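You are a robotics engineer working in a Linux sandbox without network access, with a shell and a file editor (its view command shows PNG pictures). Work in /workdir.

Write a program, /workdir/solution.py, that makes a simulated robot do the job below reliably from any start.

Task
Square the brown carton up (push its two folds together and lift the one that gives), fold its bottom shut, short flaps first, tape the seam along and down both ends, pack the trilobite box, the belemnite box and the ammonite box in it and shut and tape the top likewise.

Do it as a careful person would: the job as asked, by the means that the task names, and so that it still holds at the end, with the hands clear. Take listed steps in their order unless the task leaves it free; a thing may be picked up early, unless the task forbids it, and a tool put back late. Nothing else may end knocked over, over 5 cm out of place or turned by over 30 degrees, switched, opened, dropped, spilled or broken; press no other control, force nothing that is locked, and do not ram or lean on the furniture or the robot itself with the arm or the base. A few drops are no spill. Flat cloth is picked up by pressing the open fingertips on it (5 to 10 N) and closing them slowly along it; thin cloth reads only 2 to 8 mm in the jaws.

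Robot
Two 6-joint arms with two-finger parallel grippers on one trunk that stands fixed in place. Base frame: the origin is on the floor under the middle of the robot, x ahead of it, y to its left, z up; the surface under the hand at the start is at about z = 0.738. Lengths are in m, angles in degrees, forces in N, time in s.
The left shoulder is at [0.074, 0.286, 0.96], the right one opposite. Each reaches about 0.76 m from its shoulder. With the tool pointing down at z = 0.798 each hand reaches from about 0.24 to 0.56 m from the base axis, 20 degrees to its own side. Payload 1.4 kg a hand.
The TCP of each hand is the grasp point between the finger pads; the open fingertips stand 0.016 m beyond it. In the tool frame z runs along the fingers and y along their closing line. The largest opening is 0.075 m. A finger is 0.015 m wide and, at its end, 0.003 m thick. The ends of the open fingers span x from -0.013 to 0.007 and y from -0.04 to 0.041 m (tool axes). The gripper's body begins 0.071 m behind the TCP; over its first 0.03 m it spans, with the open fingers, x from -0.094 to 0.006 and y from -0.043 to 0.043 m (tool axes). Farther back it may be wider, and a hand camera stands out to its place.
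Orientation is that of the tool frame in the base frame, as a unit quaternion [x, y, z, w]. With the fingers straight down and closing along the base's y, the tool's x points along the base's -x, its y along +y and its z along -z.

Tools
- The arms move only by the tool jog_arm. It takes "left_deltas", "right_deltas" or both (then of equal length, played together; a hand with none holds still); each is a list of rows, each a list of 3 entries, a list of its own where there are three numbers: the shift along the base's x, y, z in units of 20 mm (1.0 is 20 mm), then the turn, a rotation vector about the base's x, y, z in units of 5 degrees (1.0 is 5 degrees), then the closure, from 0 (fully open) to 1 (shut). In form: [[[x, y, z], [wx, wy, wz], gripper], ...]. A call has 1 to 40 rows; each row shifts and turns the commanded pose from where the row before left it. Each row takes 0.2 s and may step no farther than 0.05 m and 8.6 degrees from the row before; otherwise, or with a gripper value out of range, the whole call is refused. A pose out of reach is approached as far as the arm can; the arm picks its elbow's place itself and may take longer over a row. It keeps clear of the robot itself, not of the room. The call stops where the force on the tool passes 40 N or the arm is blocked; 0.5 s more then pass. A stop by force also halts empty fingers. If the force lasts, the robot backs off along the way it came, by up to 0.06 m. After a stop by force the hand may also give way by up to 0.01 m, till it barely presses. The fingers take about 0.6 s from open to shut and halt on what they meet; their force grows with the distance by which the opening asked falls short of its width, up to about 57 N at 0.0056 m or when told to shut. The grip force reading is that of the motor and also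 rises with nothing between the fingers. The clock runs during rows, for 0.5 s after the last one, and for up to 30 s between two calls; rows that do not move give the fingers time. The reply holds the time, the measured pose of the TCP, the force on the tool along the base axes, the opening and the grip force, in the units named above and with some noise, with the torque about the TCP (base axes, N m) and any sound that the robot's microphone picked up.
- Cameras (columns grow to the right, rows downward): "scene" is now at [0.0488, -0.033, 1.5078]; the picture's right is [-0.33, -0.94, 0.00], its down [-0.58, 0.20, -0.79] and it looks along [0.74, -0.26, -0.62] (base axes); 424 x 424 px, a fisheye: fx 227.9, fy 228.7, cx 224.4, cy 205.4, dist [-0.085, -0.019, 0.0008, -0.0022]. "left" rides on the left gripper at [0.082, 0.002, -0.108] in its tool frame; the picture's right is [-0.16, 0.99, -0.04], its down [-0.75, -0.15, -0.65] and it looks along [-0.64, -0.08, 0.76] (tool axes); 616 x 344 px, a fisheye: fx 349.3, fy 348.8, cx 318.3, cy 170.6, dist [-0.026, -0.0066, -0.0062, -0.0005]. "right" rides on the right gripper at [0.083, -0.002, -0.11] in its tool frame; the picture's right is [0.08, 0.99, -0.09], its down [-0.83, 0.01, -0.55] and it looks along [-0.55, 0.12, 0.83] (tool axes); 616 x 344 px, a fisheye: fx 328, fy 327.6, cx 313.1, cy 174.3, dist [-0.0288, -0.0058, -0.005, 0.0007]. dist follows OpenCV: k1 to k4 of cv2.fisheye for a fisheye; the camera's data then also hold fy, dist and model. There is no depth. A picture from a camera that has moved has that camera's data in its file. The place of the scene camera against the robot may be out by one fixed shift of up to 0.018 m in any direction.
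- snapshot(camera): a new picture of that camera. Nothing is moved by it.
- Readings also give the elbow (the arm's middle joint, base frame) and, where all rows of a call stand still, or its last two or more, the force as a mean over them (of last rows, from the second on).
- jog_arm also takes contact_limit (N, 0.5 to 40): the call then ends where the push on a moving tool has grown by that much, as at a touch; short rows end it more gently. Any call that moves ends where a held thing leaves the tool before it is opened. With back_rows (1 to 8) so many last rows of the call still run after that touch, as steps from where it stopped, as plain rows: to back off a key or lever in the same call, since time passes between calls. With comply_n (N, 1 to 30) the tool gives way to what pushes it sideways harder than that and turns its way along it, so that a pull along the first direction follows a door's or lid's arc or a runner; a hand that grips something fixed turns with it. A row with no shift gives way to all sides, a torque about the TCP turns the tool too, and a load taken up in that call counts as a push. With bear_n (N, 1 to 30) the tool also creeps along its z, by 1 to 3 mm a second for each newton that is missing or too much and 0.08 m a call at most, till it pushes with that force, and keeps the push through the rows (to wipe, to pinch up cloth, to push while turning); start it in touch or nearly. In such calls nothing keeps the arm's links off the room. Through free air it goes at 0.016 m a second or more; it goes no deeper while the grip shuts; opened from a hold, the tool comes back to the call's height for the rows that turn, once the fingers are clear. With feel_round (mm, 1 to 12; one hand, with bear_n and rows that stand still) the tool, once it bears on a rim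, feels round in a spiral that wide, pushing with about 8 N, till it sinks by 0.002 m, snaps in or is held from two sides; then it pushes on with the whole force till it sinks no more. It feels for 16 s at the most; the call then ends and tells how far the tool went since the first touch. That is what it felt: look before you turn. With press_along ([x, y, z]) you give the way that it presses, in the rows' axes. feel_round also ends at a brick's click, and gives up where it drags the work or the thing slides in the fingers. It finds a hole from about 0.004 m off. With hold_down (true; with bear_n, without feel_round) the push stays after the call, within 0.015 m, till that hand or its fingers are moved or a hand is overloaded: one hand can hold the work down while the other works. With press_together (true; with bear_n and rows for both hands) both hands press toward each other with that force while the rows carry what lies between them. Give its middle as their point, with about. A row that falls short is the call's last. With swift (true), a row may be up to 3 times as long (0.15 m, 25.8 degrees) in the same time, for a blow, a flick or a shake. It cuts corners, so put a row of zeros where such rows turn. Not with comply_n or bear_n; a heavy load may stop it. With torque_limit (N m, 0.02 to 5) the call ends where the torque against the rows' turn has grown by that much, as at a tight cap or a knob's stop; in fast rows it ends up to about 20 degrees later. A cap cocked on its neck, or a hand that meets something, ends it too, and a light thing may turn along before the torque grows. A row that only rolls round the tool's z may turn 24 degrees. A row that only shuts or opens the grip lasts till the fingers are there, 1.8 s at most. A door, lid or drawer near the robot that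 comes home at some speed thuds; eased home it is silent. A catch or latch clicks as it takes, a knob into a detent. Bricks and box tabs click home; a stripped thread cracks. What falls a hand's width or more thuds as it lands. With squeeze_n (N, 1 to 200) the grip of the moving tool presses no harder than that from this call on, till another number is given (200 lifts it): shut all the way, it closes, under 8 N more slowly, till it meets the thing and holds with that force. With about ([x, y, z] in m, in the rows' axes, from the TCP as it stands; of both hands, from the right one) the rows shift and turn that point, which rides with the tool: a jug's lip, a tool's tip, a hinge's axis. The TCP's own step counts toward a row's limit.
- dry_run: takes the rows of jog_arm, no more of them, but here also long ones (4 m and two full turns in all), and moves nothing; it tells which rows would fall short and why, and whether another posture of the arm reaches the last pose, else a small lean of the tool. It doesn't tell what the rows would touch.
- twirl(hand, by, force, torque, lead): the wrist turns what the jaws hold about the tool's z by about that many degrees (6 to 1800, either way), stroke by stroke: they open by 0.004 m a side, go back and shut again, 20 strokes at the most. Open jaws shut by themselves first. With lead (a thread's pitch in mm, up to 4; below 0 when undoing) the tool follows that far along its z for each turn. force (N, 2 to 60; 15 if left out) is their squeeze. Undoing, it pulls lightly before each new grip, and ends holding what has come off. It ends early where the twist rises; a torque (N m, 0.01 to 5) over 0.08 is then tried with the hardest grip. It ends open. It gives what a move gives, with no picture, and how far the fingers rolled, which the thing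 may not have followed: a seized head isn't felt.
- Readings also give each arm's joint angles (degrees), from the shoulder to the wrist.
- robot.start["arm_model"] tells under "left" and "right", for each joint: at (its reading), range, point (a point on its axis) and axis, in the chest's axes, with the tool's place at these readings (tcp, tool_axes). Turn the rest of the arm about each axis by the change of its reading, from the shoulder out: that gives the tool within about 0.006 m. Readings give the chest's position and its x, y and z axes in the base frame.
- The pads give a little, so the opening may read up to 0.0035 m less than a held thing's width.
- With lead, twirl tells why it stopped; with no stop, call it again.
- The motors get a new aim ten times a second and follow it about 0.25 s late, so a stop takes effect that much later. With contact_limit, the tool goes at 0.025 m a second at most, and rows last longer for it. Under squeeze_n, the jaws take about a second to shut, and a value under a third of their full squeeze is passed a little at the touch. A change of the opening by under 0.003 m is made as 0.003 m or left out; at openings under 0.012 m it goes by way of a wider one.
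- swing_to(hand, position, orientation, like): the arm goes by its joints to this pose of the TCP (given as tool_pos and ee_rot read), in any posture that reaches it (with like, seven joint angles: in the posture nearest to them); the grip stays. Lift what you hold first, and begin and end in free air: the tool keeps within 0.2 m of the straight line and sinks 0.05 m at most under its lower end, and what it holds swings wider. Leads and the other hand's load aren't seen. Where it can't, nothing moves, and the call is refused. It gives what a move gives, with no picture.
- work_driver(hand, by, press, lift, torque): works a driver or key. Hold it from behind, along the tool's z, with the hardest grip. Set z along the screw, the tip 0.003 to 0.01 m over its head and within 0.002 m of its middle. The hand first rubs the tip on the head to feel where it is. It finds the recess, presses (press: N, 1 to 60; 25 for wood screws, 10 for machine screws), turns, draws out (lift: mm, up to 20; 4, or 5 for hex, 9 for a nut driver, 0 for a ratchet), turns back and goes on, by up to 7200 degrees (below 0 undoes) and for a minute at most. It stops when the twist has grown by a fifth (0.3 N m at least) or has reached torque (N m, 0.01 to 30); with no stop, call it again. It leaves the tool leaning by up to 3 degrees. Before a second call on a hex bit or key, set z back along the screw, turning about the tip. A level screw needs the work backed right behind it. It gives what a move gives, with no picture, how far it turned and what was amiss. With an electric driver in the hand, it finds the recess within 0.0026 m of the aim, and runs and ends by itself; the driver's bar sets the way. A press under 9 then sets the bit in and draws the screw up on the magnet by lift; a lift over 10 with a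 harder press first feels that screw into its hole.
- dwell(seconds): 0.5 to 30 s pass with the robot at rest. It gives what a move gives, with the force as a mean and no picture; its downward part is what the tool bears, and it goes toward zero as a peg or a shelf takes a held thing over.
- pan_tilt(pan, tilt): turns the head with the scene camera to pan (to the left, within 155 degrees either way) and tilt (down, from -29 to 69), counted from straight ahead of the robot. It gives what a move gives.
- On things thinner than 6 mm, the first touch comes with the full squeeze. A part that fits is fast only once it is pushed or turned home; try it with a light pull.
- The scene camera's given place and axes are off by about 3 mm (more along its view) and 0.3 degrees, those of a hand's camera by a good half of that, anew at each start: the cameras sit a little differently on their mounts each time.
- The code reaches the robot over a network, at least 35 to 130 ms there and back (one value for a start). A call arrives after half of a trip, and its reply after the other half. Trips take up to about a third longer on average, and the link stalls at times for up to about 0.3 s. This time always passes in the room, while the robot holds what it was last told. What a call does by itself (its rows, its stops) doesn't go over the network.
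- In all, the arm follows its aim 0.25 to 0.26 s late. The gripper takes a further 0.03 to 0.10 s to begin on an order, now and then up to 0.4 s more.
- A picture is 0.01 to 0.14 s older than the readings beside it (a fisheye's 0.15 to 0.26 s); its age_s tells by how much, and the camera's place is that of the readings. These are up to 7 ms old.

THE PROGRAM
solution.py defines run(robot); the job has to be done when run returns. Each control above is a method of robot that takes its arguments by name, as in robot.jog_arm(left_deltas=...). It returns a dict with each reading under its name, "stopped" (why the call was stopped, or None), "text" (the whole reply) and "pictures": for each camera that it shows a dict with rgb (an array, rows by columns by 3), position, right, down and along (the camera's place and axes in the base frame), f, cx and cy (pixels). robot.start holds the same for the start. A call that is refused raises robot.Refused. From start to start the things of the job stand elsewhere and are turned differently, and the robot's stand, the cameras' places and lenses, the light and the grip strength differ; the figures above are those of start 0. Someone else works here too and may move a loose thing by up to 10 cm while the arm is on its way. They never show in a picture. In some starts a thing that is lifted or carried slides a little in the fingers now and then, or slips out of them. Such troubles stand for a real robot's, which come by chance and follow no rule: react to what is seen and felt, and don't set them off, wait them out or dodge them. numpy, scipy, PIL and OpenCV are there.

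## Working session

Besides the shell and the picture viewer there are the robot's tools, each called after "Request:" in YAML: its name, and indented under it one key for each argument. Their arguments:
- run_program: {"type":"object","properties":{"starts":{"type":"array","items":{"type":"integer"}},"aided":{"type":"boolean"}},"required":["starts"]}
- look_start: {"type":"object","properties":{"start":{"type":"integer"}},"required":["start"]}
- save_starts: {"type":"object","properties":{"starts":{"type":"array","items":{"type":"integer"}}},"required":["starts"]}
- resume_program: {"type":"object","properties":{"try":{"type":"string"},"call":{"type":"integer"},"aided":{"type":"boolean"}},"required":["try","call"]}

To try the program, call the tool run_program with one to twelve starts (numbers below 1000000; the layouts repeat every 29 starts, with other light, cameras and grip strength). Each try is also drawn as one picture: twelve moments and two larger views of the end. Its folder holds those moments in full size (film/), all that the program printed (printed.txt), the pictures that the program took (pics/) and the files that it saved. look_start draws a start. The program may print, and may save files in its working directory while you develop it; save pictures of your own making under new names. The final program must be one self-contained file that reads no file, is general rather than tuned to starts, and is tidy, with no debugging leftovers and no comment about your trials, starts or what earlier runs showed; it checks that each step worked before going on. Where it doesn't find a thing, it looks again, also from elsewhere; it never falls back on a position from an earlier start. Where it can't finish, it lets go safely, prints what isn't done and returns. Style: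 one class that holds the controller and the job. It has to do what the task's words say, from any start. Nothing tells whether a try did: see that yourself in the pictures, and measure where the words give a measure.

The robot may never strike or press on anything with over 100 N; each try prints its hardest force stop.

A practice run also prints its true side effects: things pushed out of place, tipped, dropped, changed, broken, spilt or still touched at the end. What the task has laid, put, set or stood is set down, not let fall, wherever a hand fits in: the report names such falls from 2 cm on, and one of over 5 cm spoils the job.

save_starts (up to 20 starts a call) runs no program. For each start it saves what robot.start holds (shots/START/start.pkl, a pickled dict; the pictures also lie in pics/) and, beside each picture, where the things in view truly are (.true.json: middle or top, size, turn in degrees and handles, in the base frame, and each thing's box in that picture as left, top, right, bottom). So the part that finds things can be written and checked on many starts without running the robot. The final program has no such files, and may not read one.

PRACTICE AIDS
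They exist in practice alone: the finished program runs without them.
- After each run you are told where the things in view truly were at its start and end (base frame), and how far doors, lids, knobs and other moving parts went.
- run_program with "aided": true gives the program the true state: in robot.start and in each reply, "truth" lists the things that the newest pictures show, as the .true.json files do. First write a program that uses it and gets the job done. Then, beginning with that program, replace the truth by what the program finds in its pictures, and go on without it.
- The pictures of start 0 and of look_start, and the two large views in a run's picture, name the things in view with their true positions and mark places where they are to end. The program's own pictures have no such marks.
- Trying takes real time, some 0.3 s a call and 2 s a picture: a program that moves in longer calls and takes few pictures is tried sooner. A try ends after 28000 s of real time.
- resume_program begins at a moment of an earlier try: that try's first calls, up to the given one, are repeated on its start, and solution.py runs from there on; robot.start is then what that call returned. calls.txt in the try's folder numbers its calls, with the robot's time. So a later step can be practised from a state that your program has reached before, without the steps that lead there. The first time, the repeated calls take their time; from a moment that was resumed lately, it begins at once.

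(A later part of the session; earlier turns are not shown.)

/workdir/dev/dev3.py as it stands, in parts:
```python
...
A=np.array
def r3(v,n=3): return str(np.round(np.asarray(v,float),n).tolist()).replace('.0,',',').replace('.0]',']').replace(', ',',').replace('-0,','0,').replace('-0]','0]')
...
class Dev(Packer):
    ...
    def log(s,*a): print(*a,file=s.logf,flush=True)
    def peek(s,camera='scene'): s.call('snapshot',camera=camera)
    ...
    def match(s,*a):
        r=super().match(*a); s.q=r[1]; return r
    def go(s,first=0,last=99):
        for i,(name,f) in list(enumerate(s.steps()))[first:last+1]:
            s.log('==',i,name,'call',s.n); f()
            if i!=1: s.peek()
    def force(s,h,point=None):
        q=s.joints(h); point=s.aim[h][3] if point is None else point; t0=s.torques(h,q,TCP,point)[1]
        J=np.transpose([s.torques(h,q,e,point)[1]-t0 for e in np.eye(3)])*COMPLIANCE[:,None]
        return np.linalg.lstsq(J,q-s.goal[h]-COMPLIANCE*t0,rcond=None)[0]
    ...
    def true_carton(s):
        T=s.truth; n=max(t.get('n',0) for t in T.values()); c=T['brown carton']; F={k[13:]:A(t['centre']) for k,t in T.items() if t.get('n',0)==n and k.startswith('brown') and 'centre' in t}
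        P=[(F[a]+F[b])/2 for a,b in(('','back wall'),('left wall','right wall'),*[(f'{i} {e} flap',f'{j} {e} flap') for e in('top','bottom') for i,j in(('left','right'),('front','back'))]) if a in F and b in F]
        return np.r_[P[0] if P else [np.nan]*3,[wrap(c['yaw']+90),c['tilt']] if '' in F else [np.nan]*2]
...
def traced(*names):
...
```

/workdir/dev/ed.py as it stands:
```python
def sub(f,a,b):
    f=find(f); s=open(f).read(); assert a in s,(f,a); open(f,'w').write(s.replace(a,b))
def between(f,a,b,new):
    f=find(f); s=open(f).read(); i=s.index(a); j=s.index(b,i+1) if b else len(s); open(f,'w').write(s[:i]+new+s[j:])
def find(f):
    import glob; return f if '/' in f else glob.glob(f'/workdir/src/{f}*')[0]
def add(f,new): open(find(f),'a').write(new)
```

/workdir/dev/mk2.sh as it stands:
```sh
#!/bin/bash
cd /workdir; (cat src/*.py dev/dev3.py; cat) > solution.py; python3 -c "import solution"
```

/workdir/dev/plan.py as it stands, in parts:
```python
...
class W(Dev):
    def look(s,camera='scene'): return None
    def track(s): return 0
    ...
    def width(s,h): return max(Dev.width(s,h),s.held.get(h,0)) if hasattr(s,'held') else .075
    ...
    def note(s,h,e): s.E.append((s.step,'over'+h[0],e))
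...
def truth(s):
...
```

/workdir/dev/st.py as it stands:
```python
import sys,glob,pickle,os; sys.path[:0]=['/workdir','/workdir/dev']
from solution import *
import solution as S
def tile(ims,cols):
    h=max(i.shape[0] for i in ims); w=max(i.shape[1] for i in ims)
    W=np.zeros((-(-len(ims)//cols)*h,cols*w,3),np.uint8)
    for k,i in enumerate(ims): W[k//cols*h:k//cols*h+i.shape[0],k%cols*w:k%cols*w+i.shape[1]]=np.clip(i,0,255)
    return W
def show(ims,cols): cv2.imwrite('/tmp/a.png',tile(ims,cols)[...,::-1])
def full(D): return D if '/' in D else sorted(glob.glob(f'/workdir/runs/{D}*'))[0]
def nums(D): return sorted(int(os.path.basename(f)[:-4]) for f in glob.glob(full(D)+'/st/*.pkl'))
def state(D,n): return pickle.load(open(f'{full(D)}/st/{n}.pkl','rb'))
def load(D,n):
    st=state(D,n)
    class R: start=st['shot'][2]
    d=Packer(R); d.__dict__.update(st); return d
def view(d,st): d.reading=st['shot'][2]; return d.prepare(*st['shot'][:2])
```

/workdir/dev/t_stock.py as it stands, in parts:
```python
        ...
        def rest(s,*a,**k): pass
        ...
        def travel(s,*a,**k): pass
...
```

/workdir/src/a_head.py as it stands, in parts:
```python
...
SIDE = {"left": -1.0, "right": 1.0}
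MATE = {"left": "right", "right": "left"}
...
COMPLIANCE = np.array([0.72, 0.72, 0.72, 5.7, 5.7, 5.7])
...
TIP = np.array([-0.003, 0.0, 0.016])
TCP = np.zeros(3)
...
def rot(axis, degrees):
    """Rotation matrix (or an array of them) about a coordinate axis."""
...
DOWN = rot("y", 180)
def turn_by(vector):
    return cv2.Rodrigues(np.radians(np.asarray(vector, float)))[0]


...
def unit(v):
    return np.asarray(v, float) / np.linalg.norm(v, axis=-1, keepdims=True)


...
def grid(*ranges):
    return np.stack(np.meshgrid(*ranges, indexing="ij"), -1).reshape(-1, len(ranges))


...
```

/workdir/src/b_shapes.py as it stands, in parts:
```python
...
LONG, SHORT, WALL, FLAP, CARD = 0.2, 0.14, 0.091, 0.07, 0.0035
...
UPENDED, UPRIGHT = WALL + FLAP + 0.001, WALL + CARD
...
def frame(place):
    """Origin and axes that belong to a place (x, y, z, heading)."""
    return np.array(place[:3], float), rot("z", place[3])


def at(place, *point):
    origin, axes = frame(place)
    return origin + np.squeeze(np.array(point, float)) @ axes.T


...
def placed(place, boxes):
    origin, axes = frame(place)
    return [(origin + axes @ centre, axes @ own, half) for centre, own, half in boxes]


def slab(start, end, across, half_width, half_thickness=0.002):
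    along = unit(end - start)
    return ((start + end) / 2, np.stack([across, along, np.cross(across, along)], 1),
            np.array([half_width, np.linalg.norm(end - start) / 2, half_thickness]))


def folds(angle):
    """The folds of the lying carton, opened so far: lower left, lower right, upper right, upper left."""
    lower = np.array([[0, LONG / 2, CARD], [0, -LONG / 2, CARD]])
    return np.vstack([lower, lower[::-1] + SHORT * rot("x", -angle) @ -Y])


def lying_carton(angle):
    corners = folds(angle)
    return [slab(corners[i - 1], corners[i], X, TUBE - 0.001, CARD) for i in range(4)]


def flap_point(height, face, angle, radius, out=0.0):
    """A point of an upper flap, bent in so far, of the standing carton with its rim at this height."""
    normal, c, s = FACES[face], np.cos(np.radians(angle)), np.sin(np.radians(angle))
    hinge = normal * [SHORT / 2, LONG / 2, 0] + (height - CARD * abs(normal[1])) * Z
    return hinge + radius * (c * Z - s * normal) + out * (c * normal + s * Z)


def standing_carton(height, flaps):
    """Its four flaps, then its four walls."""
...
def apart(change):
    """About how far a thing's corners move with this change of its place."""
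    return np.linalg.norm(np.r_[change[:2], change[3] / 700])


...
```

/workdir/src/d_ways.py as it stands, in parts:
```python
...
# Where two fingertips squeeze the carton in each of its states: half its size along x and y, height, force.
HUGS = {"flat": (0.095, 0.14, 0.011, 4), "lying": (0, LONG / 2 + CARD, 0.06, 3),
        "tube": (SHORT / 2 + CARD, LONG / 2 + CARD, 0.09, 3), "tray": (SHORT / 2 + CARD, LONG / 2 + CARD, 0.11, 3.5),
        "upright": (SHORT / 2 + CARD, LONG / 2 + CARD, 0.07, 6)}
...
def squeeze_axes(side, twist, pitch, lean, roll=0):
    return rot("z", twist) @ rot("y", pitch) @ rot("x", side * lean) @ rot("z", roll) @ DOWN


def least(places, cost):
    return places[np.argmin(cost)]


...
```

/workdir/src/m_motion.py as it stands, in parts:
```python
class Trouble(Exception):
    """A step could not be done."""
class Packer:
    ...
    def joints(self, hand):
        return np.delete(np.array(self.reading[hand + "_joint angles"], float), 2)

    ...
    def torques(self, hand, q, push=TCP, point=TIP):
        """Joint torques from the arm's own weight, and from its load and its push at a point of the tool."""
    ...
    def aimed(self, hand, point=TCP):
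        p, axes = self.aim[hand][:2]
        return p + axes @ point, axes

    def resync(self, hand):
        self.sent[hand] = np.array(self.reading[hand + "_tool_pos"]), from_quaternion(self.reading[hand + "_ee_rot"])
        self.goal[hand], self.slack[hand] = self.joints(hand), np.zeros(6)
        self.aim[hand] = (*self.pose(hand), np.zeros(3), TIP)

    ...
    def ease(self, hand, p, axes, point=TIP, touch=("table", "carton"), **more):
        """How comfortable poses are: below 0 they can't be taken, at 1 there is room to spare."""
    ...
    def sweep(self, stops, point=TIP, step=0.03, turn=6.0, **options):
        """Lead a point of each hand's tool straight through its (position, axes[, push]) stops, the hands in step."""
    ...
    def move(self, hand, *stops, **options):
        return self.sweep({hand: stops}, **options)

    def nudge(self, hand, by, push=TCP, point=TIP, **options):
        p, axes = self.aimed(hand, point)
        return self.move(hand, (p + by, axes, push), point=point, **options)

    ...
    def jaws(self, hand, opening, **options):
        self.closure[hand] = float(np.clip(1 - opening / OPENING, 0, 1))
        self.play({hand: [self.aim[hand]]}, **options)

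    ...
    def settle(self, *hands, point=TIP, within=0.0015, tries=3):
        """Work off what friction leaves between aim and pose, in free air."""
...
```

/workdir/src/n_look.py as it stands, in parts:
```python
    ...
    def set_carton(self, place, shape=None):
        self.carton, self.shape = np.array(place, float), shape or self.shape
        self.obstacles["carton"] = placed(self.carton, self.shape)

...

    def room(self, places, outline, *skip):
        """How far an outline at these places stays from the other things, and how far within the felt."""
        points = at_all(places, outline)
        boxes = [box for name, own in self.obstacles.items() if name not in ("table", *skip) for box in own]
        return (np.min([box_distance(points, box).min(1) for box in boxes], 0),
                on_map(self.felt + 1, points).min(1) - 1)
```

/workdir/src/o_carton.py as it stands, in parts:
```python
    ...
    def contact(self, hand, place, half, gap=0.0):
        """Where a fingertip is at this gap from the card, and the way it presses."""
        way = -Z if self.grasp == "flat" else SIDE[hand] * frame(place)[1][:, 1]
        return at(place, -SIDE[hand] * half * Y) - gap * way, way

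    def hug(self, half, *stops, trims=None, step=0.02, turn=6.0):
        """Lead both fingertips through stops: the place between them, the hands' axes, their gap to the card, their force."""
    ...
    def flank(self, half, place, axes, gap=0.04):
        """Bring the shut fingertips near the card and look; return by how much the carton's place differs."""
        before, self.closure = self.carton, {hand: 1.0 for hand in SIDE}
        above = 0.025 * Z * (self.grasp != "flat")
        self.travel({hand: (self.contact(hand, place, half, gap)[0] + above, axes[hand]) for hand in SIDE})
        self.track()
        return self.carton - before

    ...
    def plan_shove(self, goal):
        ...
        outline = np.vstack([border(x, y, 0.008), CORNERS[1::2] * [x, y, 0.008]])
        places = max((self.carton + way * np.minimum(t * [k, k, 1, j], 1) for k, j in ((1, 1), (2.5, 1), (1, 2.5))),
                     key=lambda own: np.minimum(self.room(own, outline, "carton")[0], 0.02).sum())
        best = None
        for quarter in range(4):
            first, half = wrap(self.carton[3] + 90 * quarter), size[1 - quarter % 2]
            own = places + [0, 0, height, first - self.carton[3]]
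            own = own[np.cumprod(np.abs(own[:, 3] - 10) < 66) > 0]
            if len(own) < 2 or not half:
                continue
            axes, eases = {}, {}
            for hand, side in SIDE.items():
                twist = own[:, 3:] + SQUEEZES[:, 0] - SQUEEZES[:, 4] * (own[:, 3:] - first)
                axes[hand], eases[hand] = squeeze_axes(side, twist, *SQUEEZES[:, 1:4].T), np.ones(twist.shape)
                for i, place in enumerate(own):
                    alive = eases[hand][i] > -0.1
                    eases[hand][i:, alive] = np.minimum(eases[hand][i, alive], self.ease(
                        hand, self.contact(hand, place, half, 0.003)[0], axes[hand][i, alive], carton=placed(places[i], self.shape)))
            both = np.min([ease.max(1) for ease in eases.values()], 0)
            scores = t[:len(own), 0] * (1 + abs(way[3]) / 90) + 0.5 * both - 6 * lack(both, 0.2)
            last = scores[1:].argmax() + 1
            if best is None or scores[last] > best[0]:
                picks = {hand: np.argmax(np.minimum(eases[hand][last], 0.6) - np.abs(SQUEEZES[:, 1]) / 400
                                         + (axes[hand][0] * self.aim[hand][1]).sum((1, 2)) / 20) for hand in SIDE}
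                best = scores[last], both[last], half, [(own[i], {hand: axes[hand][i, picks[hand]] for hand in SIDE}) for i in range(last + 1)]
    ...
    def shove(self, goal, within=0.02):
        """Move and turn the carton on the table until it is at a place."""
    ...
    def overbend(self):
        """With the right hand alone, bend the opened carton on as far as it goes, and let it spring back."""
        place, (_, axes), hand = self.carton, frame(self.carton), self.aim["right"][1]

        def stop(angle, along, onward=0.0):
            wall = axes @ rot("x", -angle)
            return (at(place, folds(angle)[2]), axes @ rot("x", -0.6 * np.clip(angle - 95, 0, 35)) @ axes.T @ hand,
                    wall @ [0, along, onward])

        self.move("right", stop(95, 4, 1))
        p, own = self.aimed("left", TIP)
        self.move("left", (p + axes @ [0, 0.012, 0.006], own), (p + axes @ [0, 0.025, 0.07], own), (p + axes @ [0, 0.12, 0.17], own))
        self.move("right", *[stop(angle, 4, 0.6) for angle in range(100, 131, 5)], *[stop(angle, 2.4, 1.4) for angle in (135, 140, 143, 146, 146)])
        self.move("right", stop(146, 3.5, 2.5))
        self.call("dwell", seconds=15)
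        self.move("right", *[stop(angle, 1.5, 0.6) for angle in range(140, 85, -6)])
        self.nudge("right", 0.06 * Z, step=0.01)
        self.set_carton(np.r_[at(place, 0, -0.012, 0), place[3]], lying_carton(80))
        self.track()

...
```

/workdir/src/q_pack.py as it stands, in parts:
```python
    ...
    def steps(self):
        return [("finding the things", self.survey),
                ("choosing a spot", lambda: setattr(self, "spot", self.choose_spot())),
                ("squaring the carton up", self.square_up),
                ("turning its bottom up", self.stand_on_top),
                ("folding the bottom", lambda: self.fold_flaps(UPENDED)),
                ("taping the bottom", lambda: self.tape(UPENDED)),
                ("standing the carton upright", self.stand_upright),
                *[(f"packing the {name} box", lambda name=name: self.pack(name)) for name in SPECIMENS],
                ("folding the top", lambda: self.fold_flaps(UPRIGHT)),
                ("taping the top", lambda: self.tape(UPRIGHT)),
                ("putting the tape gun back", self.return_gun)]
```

```bash
cd /workdir && dev/mk2.sh <<'EOF'
traced('plan_fold')
def run(robot):
    d=Dev(robot,'060',94); d.n=75; d.truth={}; d.reading=robot.start; r='right'
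    for h in SIDE: d.resync(h)
    d.set_carton([.499,-.198,d.table,-2],standing_carton(UPENDED,[0]*4))
    d.sweep({h:[(d.aimed(h,TIP)[0]+.13*Z,d.aim[h][1])] for h in SIDE}); d.rest('left'); d.peek()
    p=at(d.carton,flap_point(UPENDED,'right',0,.055,.002)); R=rot('z',-2)@rot('y',-50)@DOWN
    d.closure[r]=.5; d.travel({r:(p+.05*Z,R)},TCP); d.move(r,(p,R),point=TCP,step=.01); d.settle(r)
    def weigh(tag):
        o=[]
        for z,a in((.07,8),(.07,0),(.07,-8),(.07,0))*2:
            d.move(r,(p+z*Z,rot('y',a)@R),point=TCP,step=.012,turn=2)
            if a==0: q=d.joints(r); o.append(q-d.goal[r]-d.slack[r])
        J=(d.torques(r,q,Z,TCP)[1])*COMPLIANCE
        d.log('RES',tag,r3(np.mean(o,0),2),r3(J,2),r3(A(o)[:,3],2)); d.peek(); d.move(r,(p,R),point=TCP,step=.01)
    d.jaws(r,0,squeeze_n=10); weigh('held'); d.jaws(r,.04); weigh('free'); d.move(r,(p+.07*Z,R),point=TCP)
EOF
```

```text
(no output)
```

Request:
resume_program:
  try: "032_start17"
  call: 75
  aided: true

```text
start 17: the program ran to its end; ended at 122 s after 30 calls; force stops 0; side effects: none; picture: runs/065_start17/film.png
truly, at the start (base frame, m): brown carton middle [0.4, -0.171, 0.749], turned -100.0 degrees; trilobite box middle [0.297, 0.035, 0.773], turned 91.0 degrees; brown carton inside top [0.361, -0.163, 0.821], turned -100.0 degrees; belemnite box middle [0.461, 0.043, 0.773], turned -99.0 degrees; ammonite box middle [0.377, 0.035, 0.773], turned 169.0 degrees; brown carton front bottom flap middle [0.32, -0.156, 0.749], turned to 0.0 degrees (shut 90.0, open 0.0); brown carton left bottom flap middle [0.329, -0.127, 0.755], turned to 0.0 degrees (shut 90.0, open 0.0); brown carton back bottom flap middle [0.295, -0.294, 0.758], turned to 0.0 degrees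 (shut 90.0, open 0.0); brown carton left wall middle [0.405, -0.141, 0.755], turned to 2.0 degrees (shut 90.0, open 0.0); brown carton back wall middle [0.375, -0.308, 0.758], turned to 178.0 degrees (shut 90.0, open 0.0); brown carton front top flap middle [0.48, -0.185, 0.749], turned to 0.0 degrees (shut 90.0, open 0.0); brown carton left top flap middle [0.481, -0.155, 0.755], turned to 0.0 degrees (shut 90.0, open 0.0); brown carton back top flap middle [0.455, -0.323, 0.758], turned to 0.0 degrees (shut 90.0, open 0.0); loan board middle [0.377, 0.035, 0.753], turned 90.0 degrees; carton leaflet middle [0.721, -0.25, 0.88], turned -82.0 degrees; red tape gun middle [0.407, -0.552, 0.776], turned -6.0 degrees
truly, at the end (base frame, m): brown carton middle [0.408, -0.197, 0.864], turned -81.0 degrees; trilobite box middle [0.297, 0.035, 0.773], turned 91.0 degrees; brown carton inside top [0.479, -0.186, 0.903], turned -81.0 degrees; belemnite box middle [0.461, 0.043, 0.773], turned -99.0 degrees; ammonite box middle [0.377, 0.035, 0.773], turned 169.0 degrees; brown carton right bottom flap middle [0.495, -0.299, 0.941], turned to 0.1 degrees (shut 90.0, open 0.0); brown carton back bottom flap middle [0.551, -0.2, 0.945], turned to 0.0 degrees (shut 90.0, open 0.0); brown carton front bottom flap middle [0.408, -0.197, 0.945], turned to 0.0 degrees (shut 90.0, open 0.0); brown carton right wall middle [0.495, -0.299, 0.864], turned to 79.3 degrees (shut 90.0, open 0.0); brown carton back wall middle [0.551, -0.2, 0.864], turned to 100.7 degrees (shut 90.0, open 0.0); brown carton left bottom flap middle [0.464, -0.098, 0.941], turned to 0.2 degrees (shut 90.0, open 0.0); brown carton right top flap middle [0.495, -0.299, 0.786], turned to 0.0 degrees (shut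 90.0, open 0.0); brown carton left wall middle [0.464, -0.098, 0.864], turned to 79.3 degrees (shut 90.0, open 0.0); brown carton back top flap middle [0.55, -0.201, 0.783], turned to 1.6 degrees (shut 90.0, open 0.0); brown carton front top flap middle [0.409, -0.197, 0.783], turned to 1.2 degrees (shut 90.0, open 0.0); carton leaflet middle [0.721, -0.25, 0.88], turned -82.0 degrees
truly, parts that move: brown carton front bottom flap turns from 90 (shut) to 0 (open) degrees: 0 at the start, 0 to 0 on the way, 0 at the end; brown carton left bottom flap turns from 90 (shut) to 0 (open) degrees: 0 at the start, 0 to 0.2 on the way, 0.2 at the end; brown carton back bottom flap turns from 90 (shut) to 0 (open) degrees: 0 at the start, 0 to 0 on the way, 0 at the end; brown carton left wall turns from 90 (shut) to 0 (open) degrees: 2 at the start, 2 to 135 on the way, 79.3 at the end; brown carton back wall turns from 90 (shut) to 0 (open) degrees: 178 at the start, 45 to 178 on the way, 100.7 at the end; brown carton front top flap turns from 90 (shut) to 0 (open) degrees: 0 at the start, 0 to 1.5 on the way, 1.2 at the end; brown carton left top flap turns from 90 (shut) to 0 (open) degrees: 0 at the start, 0 to 4.7 on the way, 1.3 at the end; brown carton back top flap turns from 90 (shut) to 0 (open) degrees: 0 at the start, 0 to 2.1 on the way, 1.6 at the end
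```

```bash
cd /workdir && dev/lg 'RES|C=|jaws|STOP'
```

```text
76 t78 l [424,-37,948] e[-33,22,-66] | r [534,-368,1019] e[85,-30,-8] NEAR {'l:MARGIN': -14, 'r:MARGIN': -21} C=[499,-198,864,-2,90] lw=87 ftf=1 btf=1 gun=[407,-552,776,-6,0]
83 t92 jaws r [496,-301,959] e[0,-1,-1] w3 C=[496,-197,864,0,90] lw=88 rbf=0
84 t94 r [496,-301,1021] e[0,-1,-9] w3 C=[477,-202,919,1,99] rbf=-5
85 t95 r [488,-301,1017] e[-7,-1,-13] w3 C=[480,-202,912,1,94]
86 t96 r [488,-301,1017] e[-7,-1,-13] w3 C=[491,-202,912,3,86] lw=85
87 t98 r [492,-301,1018] e[-3,-1,-12] w3 C=[482,-203,915,4,92] lw=84
88 t99 r [495,-301,1020] e[-1,-1,-10] w3 C=[468,-203,919,5,100]
89 t101 r [488,-301,1017] e[-7,-1,-13] w3 C=[475,-203,913,4,94]
90 t102 r [489,-301,1017] e[-7,-1,-13] w3 C=[490,-203,912,4,86]
91 t104 r [493,-302,1018] e[-3,-2,-12] w3 C=[481,-203,915,4,93]
RES held [-1,0.8,0.51,1.2,-0.43,-0.72] [0,0.3,0.3,0.92,0,-0.01] [2.88,-0.62,2.98,-0.42]
 # 92 scene C=[480,-203,914,4,93]
93 t106 r [496,-302,959] e[1,-2,-1] w3 C=[481,-198,865,9,91] lw=80 btf=2 rbf=0
94 t107 jaws r [494,-301,953] e[-1,-1,-7] w40 C=[480,-198,864,9,90] lw=79
RES free [-0.76,0.7,0.06,0.58,-0.53,-0.55] [0,0.3,0.3,0.94,0.01,-0.01] [2.48,-1.22,2.28,-1.22]
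```

```bash
cd /workdir
dev/mk2.sh <<'EOF'
traced('plan_fold')
def run(robot):
    d=Dev(robot,'060',94); half=LONG/2+CARD
    for n in ((0,1.2),(0,.8),(.35,1.2),(-.35,1.2),(-.7,.7),(-.9,0),(.7,.7),(0,.4)):
        c=d.true_carton(); p=np.r_[at(c[:4],[-.01,0,0]),c[3]]; ax={}; o=[]
        for h,side in SIDE.items():
            way=d.contact(h,p,half)[1]; best=(-9,)
            for sg in (1,-1):
                a=unit([n[0],sg*n[1],1]); cr=np.cross(a,way); R0=turn_by(unit(cr)*np.degrees(np.arccos(a@way)))
                Rs=A([turn_by(way*t)@R0 for t in range(0,360,10)])
                e=np.minimum(d.ease(h,d.contact(h,p,half,.005)[0],Rs),.5)+(Rs*d.aim[h][1]).sum((1,2))/30
                if e.max()>best[0]: best=(e.max(),Rs[e.argmax()])
            ax[h]=best[1] if best[0]>.3 else d.aim[h][1]; o+=[h[0]+r3(way@ax[h],2)]
        up,dn=p+[0,0,.025,0],p-[0,0,.02,0]
        d.travel({h:(d.contact(h,up,half,.04)[0],ax[h]) for h in SIDE})
        for F in (0,3,7):
            g=.012*(F==0); d.hug(half,(up+[0,0,.01,0],ax,.015,0),(up,ax,g,0),(up,ax,g,F),(dn,ax,g,F),step=.008)
            f={h:d.force(h)@rot('z',p[3]) for h in SIDE}
            if F==0: f0=f
            else: o+=['|',*[r3((f[h]-f0[h])[1:],1) for h in SIDE],'%.0f'%d.truth['brown carton left wall']['now']]
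            d.hug(half,(dn,ax,g,0),(dn,ax,.03,0))
        d.log('RES',*o); d.peek()
EOF
```

```text
(no output)
```

Request:
resume_program:
  try: "060_start17"
  call: 94
  aided: true

```text
start 17: the program ran to its end; ended at 338 s after 64 calls; force stops 0; side effects: loan ammonite is still touched; picture: runs/066_start17/film.png
truly, at the start (base frame, m): brown carton middle [0.4, -0.171, 0.749], turned -100.0 degrees; trilobite box middle [0.297, 0.035, 0.773], turned 91.0 degrees; brown carton inside top [0.361, -0.163, 0.821], turned -100.0 degrees; belemnite box middle [0.461, 0.043, 0.773], turned -99.0 degrees; ammonite box middle [0.377, 0.035, 0.773], turned 169.0 degrees; brown carton front bottom flap middle [0.32, -0.156, 0.749], turned to 0.0 degrees (shut 90.0, open 0.0); brown carton left bottom flap middle [0.329, -0.127, 0.755], turned to 0.0 degrees (shut 90.0, open 0.0); brown carton back bottom flap middle [0.295, -0.294, 0.758], turned to 0.0 degrees (shut 90.0, open 0.0); brown carton left wall middle [0.405, -0.141, 0.755], turned to 2.0 degrees (shut 90.0, open 0.0); brown carton back wall middle [0.375, -0.308, 0.758], turned to 178.0 degrees (shut 90.0, open 0.0); brown carton front top flap middle [0.48, -0.185, 0.749], turned to 0.0 degrees (shut 90.0, open 0.0); brown carton left top flap middle [0.481, -0.155, 0.755], turned to 0.0 degrees (shut 90.0, open 0.0); brown carton back top flap middle [0.455, -0.323, 0.758], turned to 0.0 degrees (shut 90.0, open 0.0); loan board middle [0.377, 0.035, 0.753], turned 90.0 degrees; carton leaflet middle [0.721, -0.25, 0.88], turned -82.0 degrees; red tape gun middle [0.407, -0.552, 0.776], turned -6.0 degrees
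truly, at the end (base frame, m): brown carton middle [0.416, -0.142, 0.749], turned -78.0 degrees; trilobite box middle [0.297, 0.036, 0.773], turned 92.0 degrees; belemnite box middle [0.461, 0.045, 0.773], turned -99.0 degrees; ammonite box middle [0.377, 0.037, 0.773], turned 169.0 degrees; brown carton right wall middle [0.443, -0.275, 0.812], turned to 61.1 degrees (shut 90.0, open 0.0); brown carton left wall middle [0.402, -0.076, 0.813], turned to 61.1 degrees (shut 90.0, open 0.0); brown carton left bottom flap middle [0.326, -0.092, 0.813], turned to 0.0 degrees (shut 90.0, open 0.0); brown carton right bottom flap middle [0.368, -0.29, 0.812], turned to 1.2 degrees (shut 90.0, open 0.0); loan board middle [0.377, 0.037, 0.753], turned 91.0 degrees; brown carton right top flap middle [0.519, -0.259, 0.811], turned to -0.0 degrees (shut 90.0, open 0.0); brown carton left top flap middle [0.477, -0.061, 0.813], turned to 1.5 degrees (shut 90.0, open 0.0); brown carton back wall middle [0.429, -0.208, 0.875], turned to 118.9 degrees (shut 90.0, open 0.0); brown carton front bottom flap middle [0.336, -0.159, 0.749], turned to 0.0 degrees (shut 90.0, open 0.0); brown carton back bottom flap middle [0.35, -0.225, 0.876], turned to -0.2 degrees (shut 90.0, open 0.0); brown carton front top flap middle [0.495, -0.126, 0.749], turned to 0.0 degrees (shut 90.0, open 0.0); brown carton back top flap middle [0.509, -0.192, 0.875], turned to 0.0 degrees (shut 90.0, open 0.0)
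truly, parts that move: brown carton front bottom flap turns from 90 (shut) to 0 (open) degrees: 0 at the start, 0 to 0.1 on the way, 0 at the end; brown carton left bottom flap turns from 90 (shut) to 0 (open) degrees: 0 at the start, 0 to 0 on the way, 0 at the end; brown carton back bottom flap turns from 90 (shut) to 0 (open) degrees: 0 at the start, -0.2 to 0 on the way, -0.2 at the end; brown carton left wall turns from 90 (shut) to 0 (open) degrees: 2 at the start, 2 to 92.2 on the way, 61.1 at the end; brown carton back wall turns from 90 (shut) to 0 (open) degrees: 178 at the start, 87.8 to 178 on the way, 118.9 at the end; brown carton front top flap turns from 90 (shut) to 0 (open) degrees: 0 at the start, 0 to 0 on the way, 0 at the end; brown carton left top flap turns from 90 (shut) to 0 (open) degrees: 0 at the start, 0 to 1.6 on the way, 1.5 at the end; brown carton back top flap turns from 90 (shut) to 0 (open) degrees: 0 at the start, 0 to 0 on the way, 0 at the end
```

```bash
cd /workdir && dev/lg 'RES|STOP'
```

```text
RES l[0,-0.77,0.64] r[0,0.77,0.64] | [-4.6,-2.5] [3.3,-0.9] 89 | [-11.8,-5] [7.8,-1.9] 88
RES l[0,-0.62,0.78] r[0,0.62,0.78] | [-3.9,-1.1] [3.3,0] 88 | [-9.2,-1.8] [7.6,-0.2] 85
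RES l[0.22,-0.75,0.62] r[0.22,0.75,0.62] | [-3.6,-1.3] [4.2,-1.5] 83 | [-9.6,-4.1] [8.9,-0.9] 67
RES l[-0.22,-0.75,0.62] r[-0.22,0.75,0.62] | [-5.3,-2.1] [3.8,-2.7] 80 | [-10.9,-3.7] [8.3,-3.5] 80
RES l[-0.25,-0.74,0.62] r[-0.5,0.5,0.71] | [-5.2,-1.8] [3.2,-1] 86 | [-11.8,-4.4] [8,-2.3] 85
RES l[-0.25,-0.74,0.62] r[-0.5,0.5,0.71] | [-5.8,-2.3] [3.1,-0.5] 86 | [-11.8,-4.7] [8.1,-3.2] 83
RES l[0.5,-0.5,0.71] r[0.5,0.5,0.71] | [-4.3,-0.9] [4.4,0.1] 84 | [-4.1,-3] [2.8,0.6] 40
RES l[0,-0.37,0.93] r[0,-0.37,0.93] | [-0.1,-0.5] [2.1,0.6] 61 | [1,-0.1] [2.7,-1.6] 46
```

```bash
cd /workdir
cat > /tmp/t1.py <<'EOF'
from st import *
d=load('060',94)
for k in list(d.obstacles):
    if k not in('stand','table'): del d.obstacles[k]
tube=[(c-(CARD+SHORT/2)*Z,a,h) for c,a,h in lying_carton(90)]
G=grid(range(-60,61,10),(-.07,-.05,-.025,0,.025,.05,.07),(90,-90))
own=rot('z',G[:,0])@rot('y',-90)@rot('z',G[:,2])@DOWN; g=A([-.101,0,.072])+G[:,1:2]*Y
for spot in ([.41,-.12],[.44,-.12],[.41,-.2],[.45,-.2],[.43,-.28],[.45,-.34],[.5,-.2],[.5,-.34]):
  out=[]
  for hand in SIDE:
      best=(-9,)
      for sy in (5,-15,-35,25):
          for fy in (5,30,55,-20,-45):
              es=[]
              for a,yaw in ((0,sy),(30,sy+(fy-sy)/3),(60,sy+(fy-sy)*2/3),(90,fy)):
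                R=rot('z',yaw)@rot('y',a); c=A([*spot,d.table+.0735*np.cos(np.radians(a))+.1165*np.sin(np.radians(a))+.01*(a>0)])
                boxes=[(c+R@b[0],R@b[1],b[2]) for i,b in enumerate(tube) if i!=3]
                es.append(d.ease(hand,c+g@R.T,R@own,TCP,(),opening=.025*(a==0),carton=boxes))
              e=np.min(es,0); k=e.argmax()
              best=max(best,(round(e[k]-abs(fy-5)/200-abs(sy-5)/200,2),round(e[k],2),sy,fy,*G[k].tolist(),r3(A(es)[:,k],1)))
      out.append((hand[0],*best[1:]))
  print(spot,*[' '.join(map(str,o))+' |' for o in out])
EOF
dev/py /tmp/t1.py
```

```text
[0.41, -0.12] l -0.16 5 5 -50.0 0.0 -90.0 [-0.2,0.8,0.8,0.5] | r -0.04 -35 5 20.0 0.07 90.0 [0,0.2,0.2,0.1] |
[0.44, -0.12] l -0.16 5 5 -60.0 0.0 -90.0 [-0.2,0.5,0.5,0.5] | r -0.05 -35 5 30.0 0.07 90.0 [0,0.5,0.5,0] |
[0.41, -0.2] l 0.06 -35 5 -60.0 0.025 -90.0 [0.1,0.8,0.8,0.8] | r 0.05 25 -20 40.0 -0.025 90.0 [0,0.5,1,1] |
[0.45, -0.2] l 0.47 -35 30 -60.0 0.0 -90.0 [0.5,0.5,0.5,0.5] | r -0.12 5 30 -60.0 -0.07 -90.0 [-0.1,0,0,0] |
[0.43, -0.28] l 0.79 -35 30 -60.0 0.025 -90.0 [0.8,0.8,0.8,0.8] | r -0.06 5 -45 60.0 0.0 90.0 [-0.1,0.5,0.5,0.5] |
[0.45, -0.34] l -0.48 5 30 -60.0 0.07 -90.0 [-0.4,-0.5,-0.5,-0.5] | r 0.02 -35 5 -30.0 -0.05 -90.0 [0,0.1,1,0.3] |
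[0.5, -0.2] l 0.79 5 30 -60.0 0.025 -90.0 [0.8,0.8,0.8,0.8] | r -0.19 -35 55 0.0 0.05 90.0 [-0.2,0.3,0.3,-0.1] |
[0.5, -0.34] l -5.92 5 5 -60.0 -0.07 -90.0 [-5.9,-5.9,-5.9,-5.9] | r -0.31 -35 30 -10.0 0.07 90.0 [-0.3,-0.3,-0.3,-0.3] |
```

```bash
cd /workdir && cat > /tmp/t1.py <<'EOF'
from st import *
d=load('060',94)
for k in list(d.obstacles):
    if k not in('stand','table'): del d.obstacles[k]
tube=[(c-(CARD+SHORT/2)*Z,a,h) for c,a,h in lying_carton(90)]
G=grid(range(-60,61,10),(-.07,-.05,-.025,0,.025,.05,.07),(90,-90))
own=rot('z',G[:,0])@rot('y',-90)@rot('z',G[:,2])@DOWN; g=A([-.104,0,.072])+G[:,1:2]*Y
for a0 in (15,28):
 for spot in ([.41,-.12],[.44,-.12],[.41,-.2],[.45,-.2],[.43,-.28],[.45,-.34],[.5,-.2],[.5,-.34]):
  out=[]
  for hand in SIDE:
      best=(-9,)
      for sy in (5,-15,25):
          for fy in (5,30,55,-20,-45):
              es=[]
              for a,yaw in ((0,sy),(30,sy+(fy-sy)/3),(60,sy+(fy-sy)*2/3),(85,fy)):
                R=rot('z',yaw)@rot('y',a); c=A([*spot,d.table+.0735*np.cos(np.radians(a))+.1165*np.sin(np.radians(a))+.01*(a>0)])
                c[0]+=(.43-c[0])*a/85
                boxes=[(c+R@b[0],R@b[1],b[2]) for i,b in enumerate(tube) if i!=3]
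                es.append(d.ease(hand,c+g@R.T,R@rot('y',a0*(a==0))@own,TCP,(),opening=.025*(a==0),carton=boxes))
                if a==0: es[0]=np.minimum(es[0],d.ease(hand,c+(g-.035*X)@R.T,R@rot('y',a0)@own,TCP,(),opening=.025,carton=boxes))
              e=np.min(es,0); k=e.argmax()
              best=max(best,(round(e[k]-abs(fy-5)/200-abs(sy-5)/100,2),round(e[k],2),sy,fy,*G[k].tolist(),r3(A(es)[:,k],1)))
      out.append((hand[0],*best[1:]))
  print(spot,*[' '.join(map(str,o))+' |' for o in out])
EOF
dev/py /tmp/t1.py
```

```text
[0.41, -0.12] l 0.74 -15 30 -30.0 0.05 -90.0 [0.7,1,1,0.9] | r 0.44 5 30 -20.0 -0.07 90.0 [0.5,1,1,0.4] |
[0.44, -0.12] l 0.59 5 5 -50.0 0.05 -90.0 [0.6,1,1,1] | r 0.97 -15 5 30.0 0.05 90.0 [1,1,1,1] |
[0.41, -0.2] l 0.79 -15 30 -50.0 0.025 -90.0 [0.8,1,1,1] | r 0.56 -15 -20 10.0 0.025 90.0 [0.6,1,1,0.6] |
[0.45, -0.2] l 1.0 -15 30 -50.0 0.025 -90.0 [1,1,1,1] | r 0.56 -15 5 20.0 0.05 90.0 [0.6,1,1,0.6] |
[0.43, -0.28] l 0.88 -15 30 -60.0 0.025 -90.0 [1,0.9,0.9,0.9] | r 0.49 -15 5 -20.0 -0.025 90.0 [0.5,0.7,0.7,0.6] |
[0.45, -0.34] l -0.41 5 30 -60.0 0.07 -90.0 [-0.1,-0.4,-0.4,-0.4] | r 0.72 25 5 -20.0 -0.05 -90.0 [0.7,1,1,0.8] |
[0.5, -0.2] l 1.0 5 30 -50.0 0.025 -90.0 [1,1,1,1] | r 0.8 5 30 -40.0 -0.07 90.0 [0.8,1,1,1] |
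[0.5, -0.34] l -0.41 5 30 -60.0 0.07 -90.0 [-0.1,-0.4,-0.4,-0.4] | r 1.0 25 30 -20.0 -0.05 -90.0 [1,1,1,1] |
[0.41, -0.12] l 1.0 -15 5 -50.0 0.025 -90.0 [1,1,1,1] | r 0.92 -15 5 30.0 0.025 90.0 [0.9,1,1,0.9] |
[0.44, -0.12] l 0.93 5 5 -60.0 0.025 -90.0 [1,0.9,0.9,0.9] | r 0.97 -15 5 30.0 0.05 90.0 [1,1,1,1] |
[0.41, -0.2] l 1.0 -15 30 -50.0 0.025 -90.0 [1,1,1,1] | r 0.97 5 30 -40.0 -0.07 90.0 [1,1,1,1] |
[0.45, -0.2] l 1.0 -15 30 -50.0 0.025 -90.0 [1,1,1,1] | r 1.0 5 30 -40.0 -0.07 90.0 [1,1,1,1] |
[0.43, -0.28] l 0.88 -15 30 -60.0 0.025 -90.0 [1,0.9,0.9,0.9] | r 0.93 -15 5 -30.0 -0.07 90.0 [1,1,1,0.9] |
[0.45, -0.34] l -0.41 5 30 -60.0 0.07 -90.0 [0.1,-0.4,-0.4,-0.4] | r 0.93 5 -20 30.0 0.05 -90.0 [0.9,1,1,1] |
[0.5, -0.2] l 1.0 5 30 -50.0 0.025 -90.0 [1,1,1,1] | r 1.0 5 30 -40.0 -0.07 90.0 [1,1,1,1] |
[0.5, -0.34] l -0.41 5 30 -60.0 0.07 -90.0 [0.2,-0.4,-0.4,-0.4] | r 1.0 5 -20 30.0 0.05 -90.0 [1,1,1,1] |
```

```bash
cd /workdir && cat > /tmp/e.py <<'EOF'
from ed import *
between('b','def lying_carton','def flap_point','''def lying_carton(angle, height=UPENDED):
    """Its four sides, with the open end toward the robot; the rim would stand at this height."""
    corners = folds(angle) + (height - UPENDED) / 2 * X
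    return [slab(corners[i - 1], corners[i], X, (height + FLAP) / 2, CARD) for i in range(4)]


''')
between('o','        self.set_carton(np.r_[at(place, 0, -0.012, 0)',None,'''        self.set_carton(place, lying_carton(90))
        self.track()

    def plan_stand(self, height):
        """The hand that stands the lying carton up by its top flap, its poses from the grip on, and the carton's new place."""
        ways = grid(range(-50, 51, 10), np.arange(-0.06, 0.07, 0.02), (90, -90), (12, 20, 28))
        holds = rot("z", ways[:, 0]) @ rot("y", -90) @ rot("z", ways[:, 2]) @ DOWN
        arms = [0.013 - height - FLAP, 0, SHORT + 1.5 * CARD] + ways[:, 1:2] * Y
        first, options = np.r_[at(self.carton, height - WALL / 2, 0, 0), self.carton[3]], []
        for turn in (0, -15, 15, -30, 30):
            goal, poses = self.spot + [0, 0, 0, turn], []
            last = np.r_[at(goal, -SHORT / 2 - CARD, 0, 0), goal[3]]
            for angle, rise in ((0, 0.005), (28, 0.005), (45, 0.02), (60, 0.02), (75, 0.02), (87, 0.016), (87, -0.007)):
                edge, axes = frame(first + (last - first) * min(angle / 75, 1))
                poses.append((edge + arms @ (axes @ rot("y", angle)).T + rise * Z, axes @ rot("y", np.maximum(angle, ways[:, 3])) @ holds))
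            for hand in SIDE:
                ease = np.min([self.ease(hand, poses[0][0] - back * frame(first)[1][:, 0], poses[0][1], TCP, (), opening=0.045,
                                         carton=self.obstacles["carton"][:3]) for back in (0, 0.05)]
                              + [self.ease(hand, *pose, TCP, carton=[]) for pose in poses[1:]], 0)
                score = np.minimum(ease, 0.4 + ease / 5) - np.abs(ways) @ [1 / 200, 2, 0, 1 / 150] - abs(turn) / 80
                options.append((score.max(), hand, [(p[score.argmax()], axes[score.argmax()]) for p, axes in poses], goal))
        return max(options, key=lambda option: option[0])

    def stand_up(self, height):
        """Take the lying carton by its top flap and stand it on its far end."""
        lying = self.shape
        for _ in range(6):
            _, hand, poses, goal = self.plan_stand(height)
            before, (p, axes) = self.carton, poses[0]
            self.rest(MATE[hand])
            self.closure[hand] = 0.4
            self.travel({hand: (p - 0.05 * frame(before)[1][:, 0], axes)}, TCP)
            if self.track() > 0.02:
                continue
            self.move(hand, (p + (self.carton - before)[:3], axes), point=TCP, step=0.012)
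            self.jaws(hand, 0, squeeze_n=12)
            self.move(hand, poses[1], point=TCP, step=0.012, turn=3)
            self.peek()
            held = 0.0015 < self.width(hand) and self.move(hand, *poses[2:], point=TCP, step=0.009, turn=3, squeeze_n=30)
            self.jaws(hand, 0.03)
            self.nudge(hand, 0.05 * (Z * held - self.aim[hand][1][:, 2] * (1 - 0.6 * held)), step=0.015)
            standing = standing_carton(height, [0] * 4)
            self.set_carton(goal, standing)
            self.rest(hand)
            if self.recognise((before, lying), (goal, standing)):
                self.grasp = "tube" if height == UPENDED else "upright"
                return
        raise Trouble("the carton can't be stood up")

    def lay_down(self):
        """Tip the upended carton over between two fingertips on its short walls, so that its open end faces the robot."""
        half, upended = LONG / 2 + CARD, self.shape
        arc = np.array([[-0.025, 0.11, 0], [-0.045, 0.14, 15], [-0.06, 0.157, 40], [-0.025, 0.146, 40], [0.01, 0.13, 40], [0.045, 0.097, 40]])
        options = grid(range(-70, -9, 15), range(-20, 41, 15), (30, 40, 52), (-30, 0, 30))
        for _ in range(5):
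            self.shove(self.spot, 0.03)
            places, holds = np.array([np.r_[at(self.carton, x, 0, z), self.carton[3]] for x, z, _ in arc]), {}
            turns = rot("z", self.carton[3]) @ rot("y", arc[:, 2])
            for hand, side in SIDE.items():
                own = rot("y", options[:, 0]) @ squeeze_axes(side, side * options[:, 1], 0, *options[:, 2:].T)
                ease = np.min([self.ease(hand, self.contact(hand, place, half, 0.002)[0], turn @ own,
                                         carton=placed(place, [(TCP, np.eye(3), np.array([0.13, half, 0.11]))]))
                               for place, turn in zip(places, turns)], 0)
                holds[hand] = least(own, np.abs(options - [-55, 20, 40, 0]).sum(1) / 400 - np.minimum(ease, 0.7))
                self.note(hand, ease.max())
            stances = [{hand: turn @ holds[hand] for hand in SIDE} for turn in turns]
            error = self.flank(half, places[0], stances[0])
            if apart(error) > 0.03:
                continue
            stops = list(zip(places + error, stances))
            self.hug(half, (*stops[0], 0.015, 0), (*stops[0], 0, 0), (*stops[0], 0, 9), step=0.01)
            self.hug(half, *[(*stop, 0, 9) for stop in stops[1:3]], step=0.009, turn=4)
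            self.peek()
            self.hug(half, *[(*stop, 0, 9) for stop in stops[3:]], (*stops[-1], 0, 0), (*stops[-1], 0.025, 0), step=0.009)
            lying = np.r_[at(self.carton, 0.05, 0, 0), self.carton[3]], lying_carton(90, UPRIGHT)
            before = self.carton
            self.set_carton(*lying)
            self.rest(*SIDE)
            if self.recognise((before, upended), lying):
                return
        raise Trouble("the carton can't be tipped over")
''')
sub('n','    def room(self','''    def recognise(self, *guesses):
        """Look which of these places and shapes the carton is nearest to; return its number."""
        view = self.look()
        places, qualities = zip(*[self.match(view, shape, place) for place, shape in guesses])
        best = np.argmax(qualities)
        self.set_carton(places[best], guesses[best][1])
        self.note(*qualities, self.carton)
        return best

    def room(self''')
sub('q','self.stand_on_top','lambda: self.stand_up(UPENDED)')
sub('q','("standing the carton upright", self.stand_upright),','("tipping the carton over", self.lay_down),\n                ("standing it upright", lambda: self.stand_up(UPRIGHT)),')
sub('d','"lying": (0, LONG / 2 + CARD, 0.06, 3),\n        ','')
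sub('o',' or not half:',':')
sub('o','''np.ones(twist.shape)
''','''np.ones(twist.shape)
                if self.grasp == "flat":
                    eases[hand][axes[hand][..., 2, 2] > -0.77] = -1
''')
EOF
dev/py /tmp/e.py; dev/mk2.sh <<'EOF'
traced('plan_fold','plan_stand','lay_strip')
def run(robot):
    d=Dev(robot,'060',94); d.set_carton(d.carton,lying_carton(90)); d.sweep({h:[(d.aimed(h,TIP)[0]+.12*Z,d.aim[h][1])] for h in SIDE}); d.track(); d.go(3,4)
EOF
cat dev/plan.py
```

```text
"""plan.py starts : whole job on a kinematic fake with a world that follows the plan"""
from fake import *
from solution import *
class W(Dev):
    def look(s,camera='scene'): return None
    def track(s): return 0
    def find_gun(s): return 0
    def miss(s,*a,**k): return np.zeros(3)
    def peek(s,*a): pass
    def width(s,h): return max(Dev.width(s,h),s.held.get(h,0)) if hasattr(s,'held') else .075
    def pick_up(s,h,name,w,*a): s.held[h]=np.mean(w); return Dev.pick_up(s,h,name,w,*a)
    def let_go(s,h,o): Dev.let_go(s,h,o); s.held[h]=0
    def spot_boxes(s,*a): return {k:(v,.06) for k,v in s.boxes.items()}
    def note(s,h,e): s.E.append((s.step,'over'+h[0],e))
    def survey(s):
        T=s.truth; s.held={}; s.table=T['brown carton']['centre'][2]-.002; P=lambda k,z=0,dy=0:np.r_[T[k]['centre'][:2],s.table+z,T[k]['yaw']+dy]
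        c=P('brown carton',0,90); s.set_carton(np.r_[at(c,0,-.07,0),c[3]],FLAT); s.set_gun(P('red tape gun'))
        for k in SPECIMENS: s.set_box(k,P(k+' box',.044))
        l=P('carton leaflet',0,90); s.obstacles.update(table=placed([0,0,s.table,0],TABLE),board=placed(P('loan board'),BOARD),leaflet=placed(np.r_[at(l,-.0965,0,0),l[3]],LEAFLET))
        edge=max(.21,min(at(s.carton,CORNERS*FLAT[0][2])[:,0].min()+.01,.29)); s.felt=np.minimum(MAP[...,0]-edge,np.linalg.norm(MAP[...,:2]-s.gun[:2]-[.15,-.22],axis=-1)-.08).astype(np.float32)
        s.rest(*SIDE)
for n,i in (('plan_shove',0),('stance',1),('plan_fold',0),('plan_box',0)):
    def mk(n,i):
        def wrapped(s,*a,**k):
            r=getattr(Dev,n)(s,*a,**k); s.E.append((s.step,n.replace('plan_','')[:5]+(a[0][0] if n=='stance' else a[1][0] if n=='plan_fold' else r[1][0]+'R'*(r[4] is not None) if n=='plan_box' else ''),r[i])); return r
        setattr(W,n,wrapped)
    mk(n,i)
def truth(s):
    st,T=shot(s)
    for o in range(1001,1021):
        if o%29==s: T={**shot(o)[1],**T}
    for D in glob.glob(f'/workdir/runs/*_start*/st'):
        if int(D.split('start')[1][:-3])%29==s and any(k not in T for k in('red tape gun','loan board','carton leaflet')):
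            for f in glob.glob(D+'/1?.pkl')[:3]: T={**pickle.load(open(f,'rb'))['truth'],**T}
    c=T['brown carton']['centre']; B=A([T[k+' box']['centre'][:2] for k in SPECIMENS])
    T.setdefault('red tape gun',dict(centre=[c[0]+.03,c[1]-.38],yaw=0)); T.setdefault('carton leaflet',dict(centre=[c[0]+.34,c[1]-.08],yaw=-90)); T.setdefault('loan board',dict(centre=B.mean(0),yaw=heading(np.linalg.svd(B-B.mean(0))[2][1])))
    return st,{k:dict(v,name=k) for k,v in T.items()}
if __name__=='__main__':
  for s in map(int,sys.argv[1:]):
    try: F=Fake(*truth(s))
    except KeyError: continue
    os.makedirs(f'/tmp/fake/{s}',exist_ok=True); os.chdir(f'/tmp/fake/{s}'); d=W(F); d.E=[]; t=time.process_time(); err=''
    try:
        for d.step,(name,f) in enumerate(d.steps()): d.log('==',name); f()
    except Trouble as e: err=f'{name}: {e}'
    import re; near={}
    for l in open('log.txt'):
        for k,v in re.findall(r"'(\w:[^']*)': (-\d+)",l):
            k=l.split()[2].split('<')[-1][:7]+k[:5]
            if int(v)<-6: near[k]=min(near.get(k,0),int(v))
    print(s,mm(d.spot[[0,1]]),'t%.0f+%.0f'%(d.reading['t'],time.process_time()-t),'sh%d R%d'%(sum(e[1]=='shove' for e in d.E),sum('R' in e[1] for e in d.E)),*[f'{i}{n}{e:.2f}' for i,n,e in d.E if e<.12],*[f'{k}{v}' for k,v in near.items()],err,flush=True)
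```

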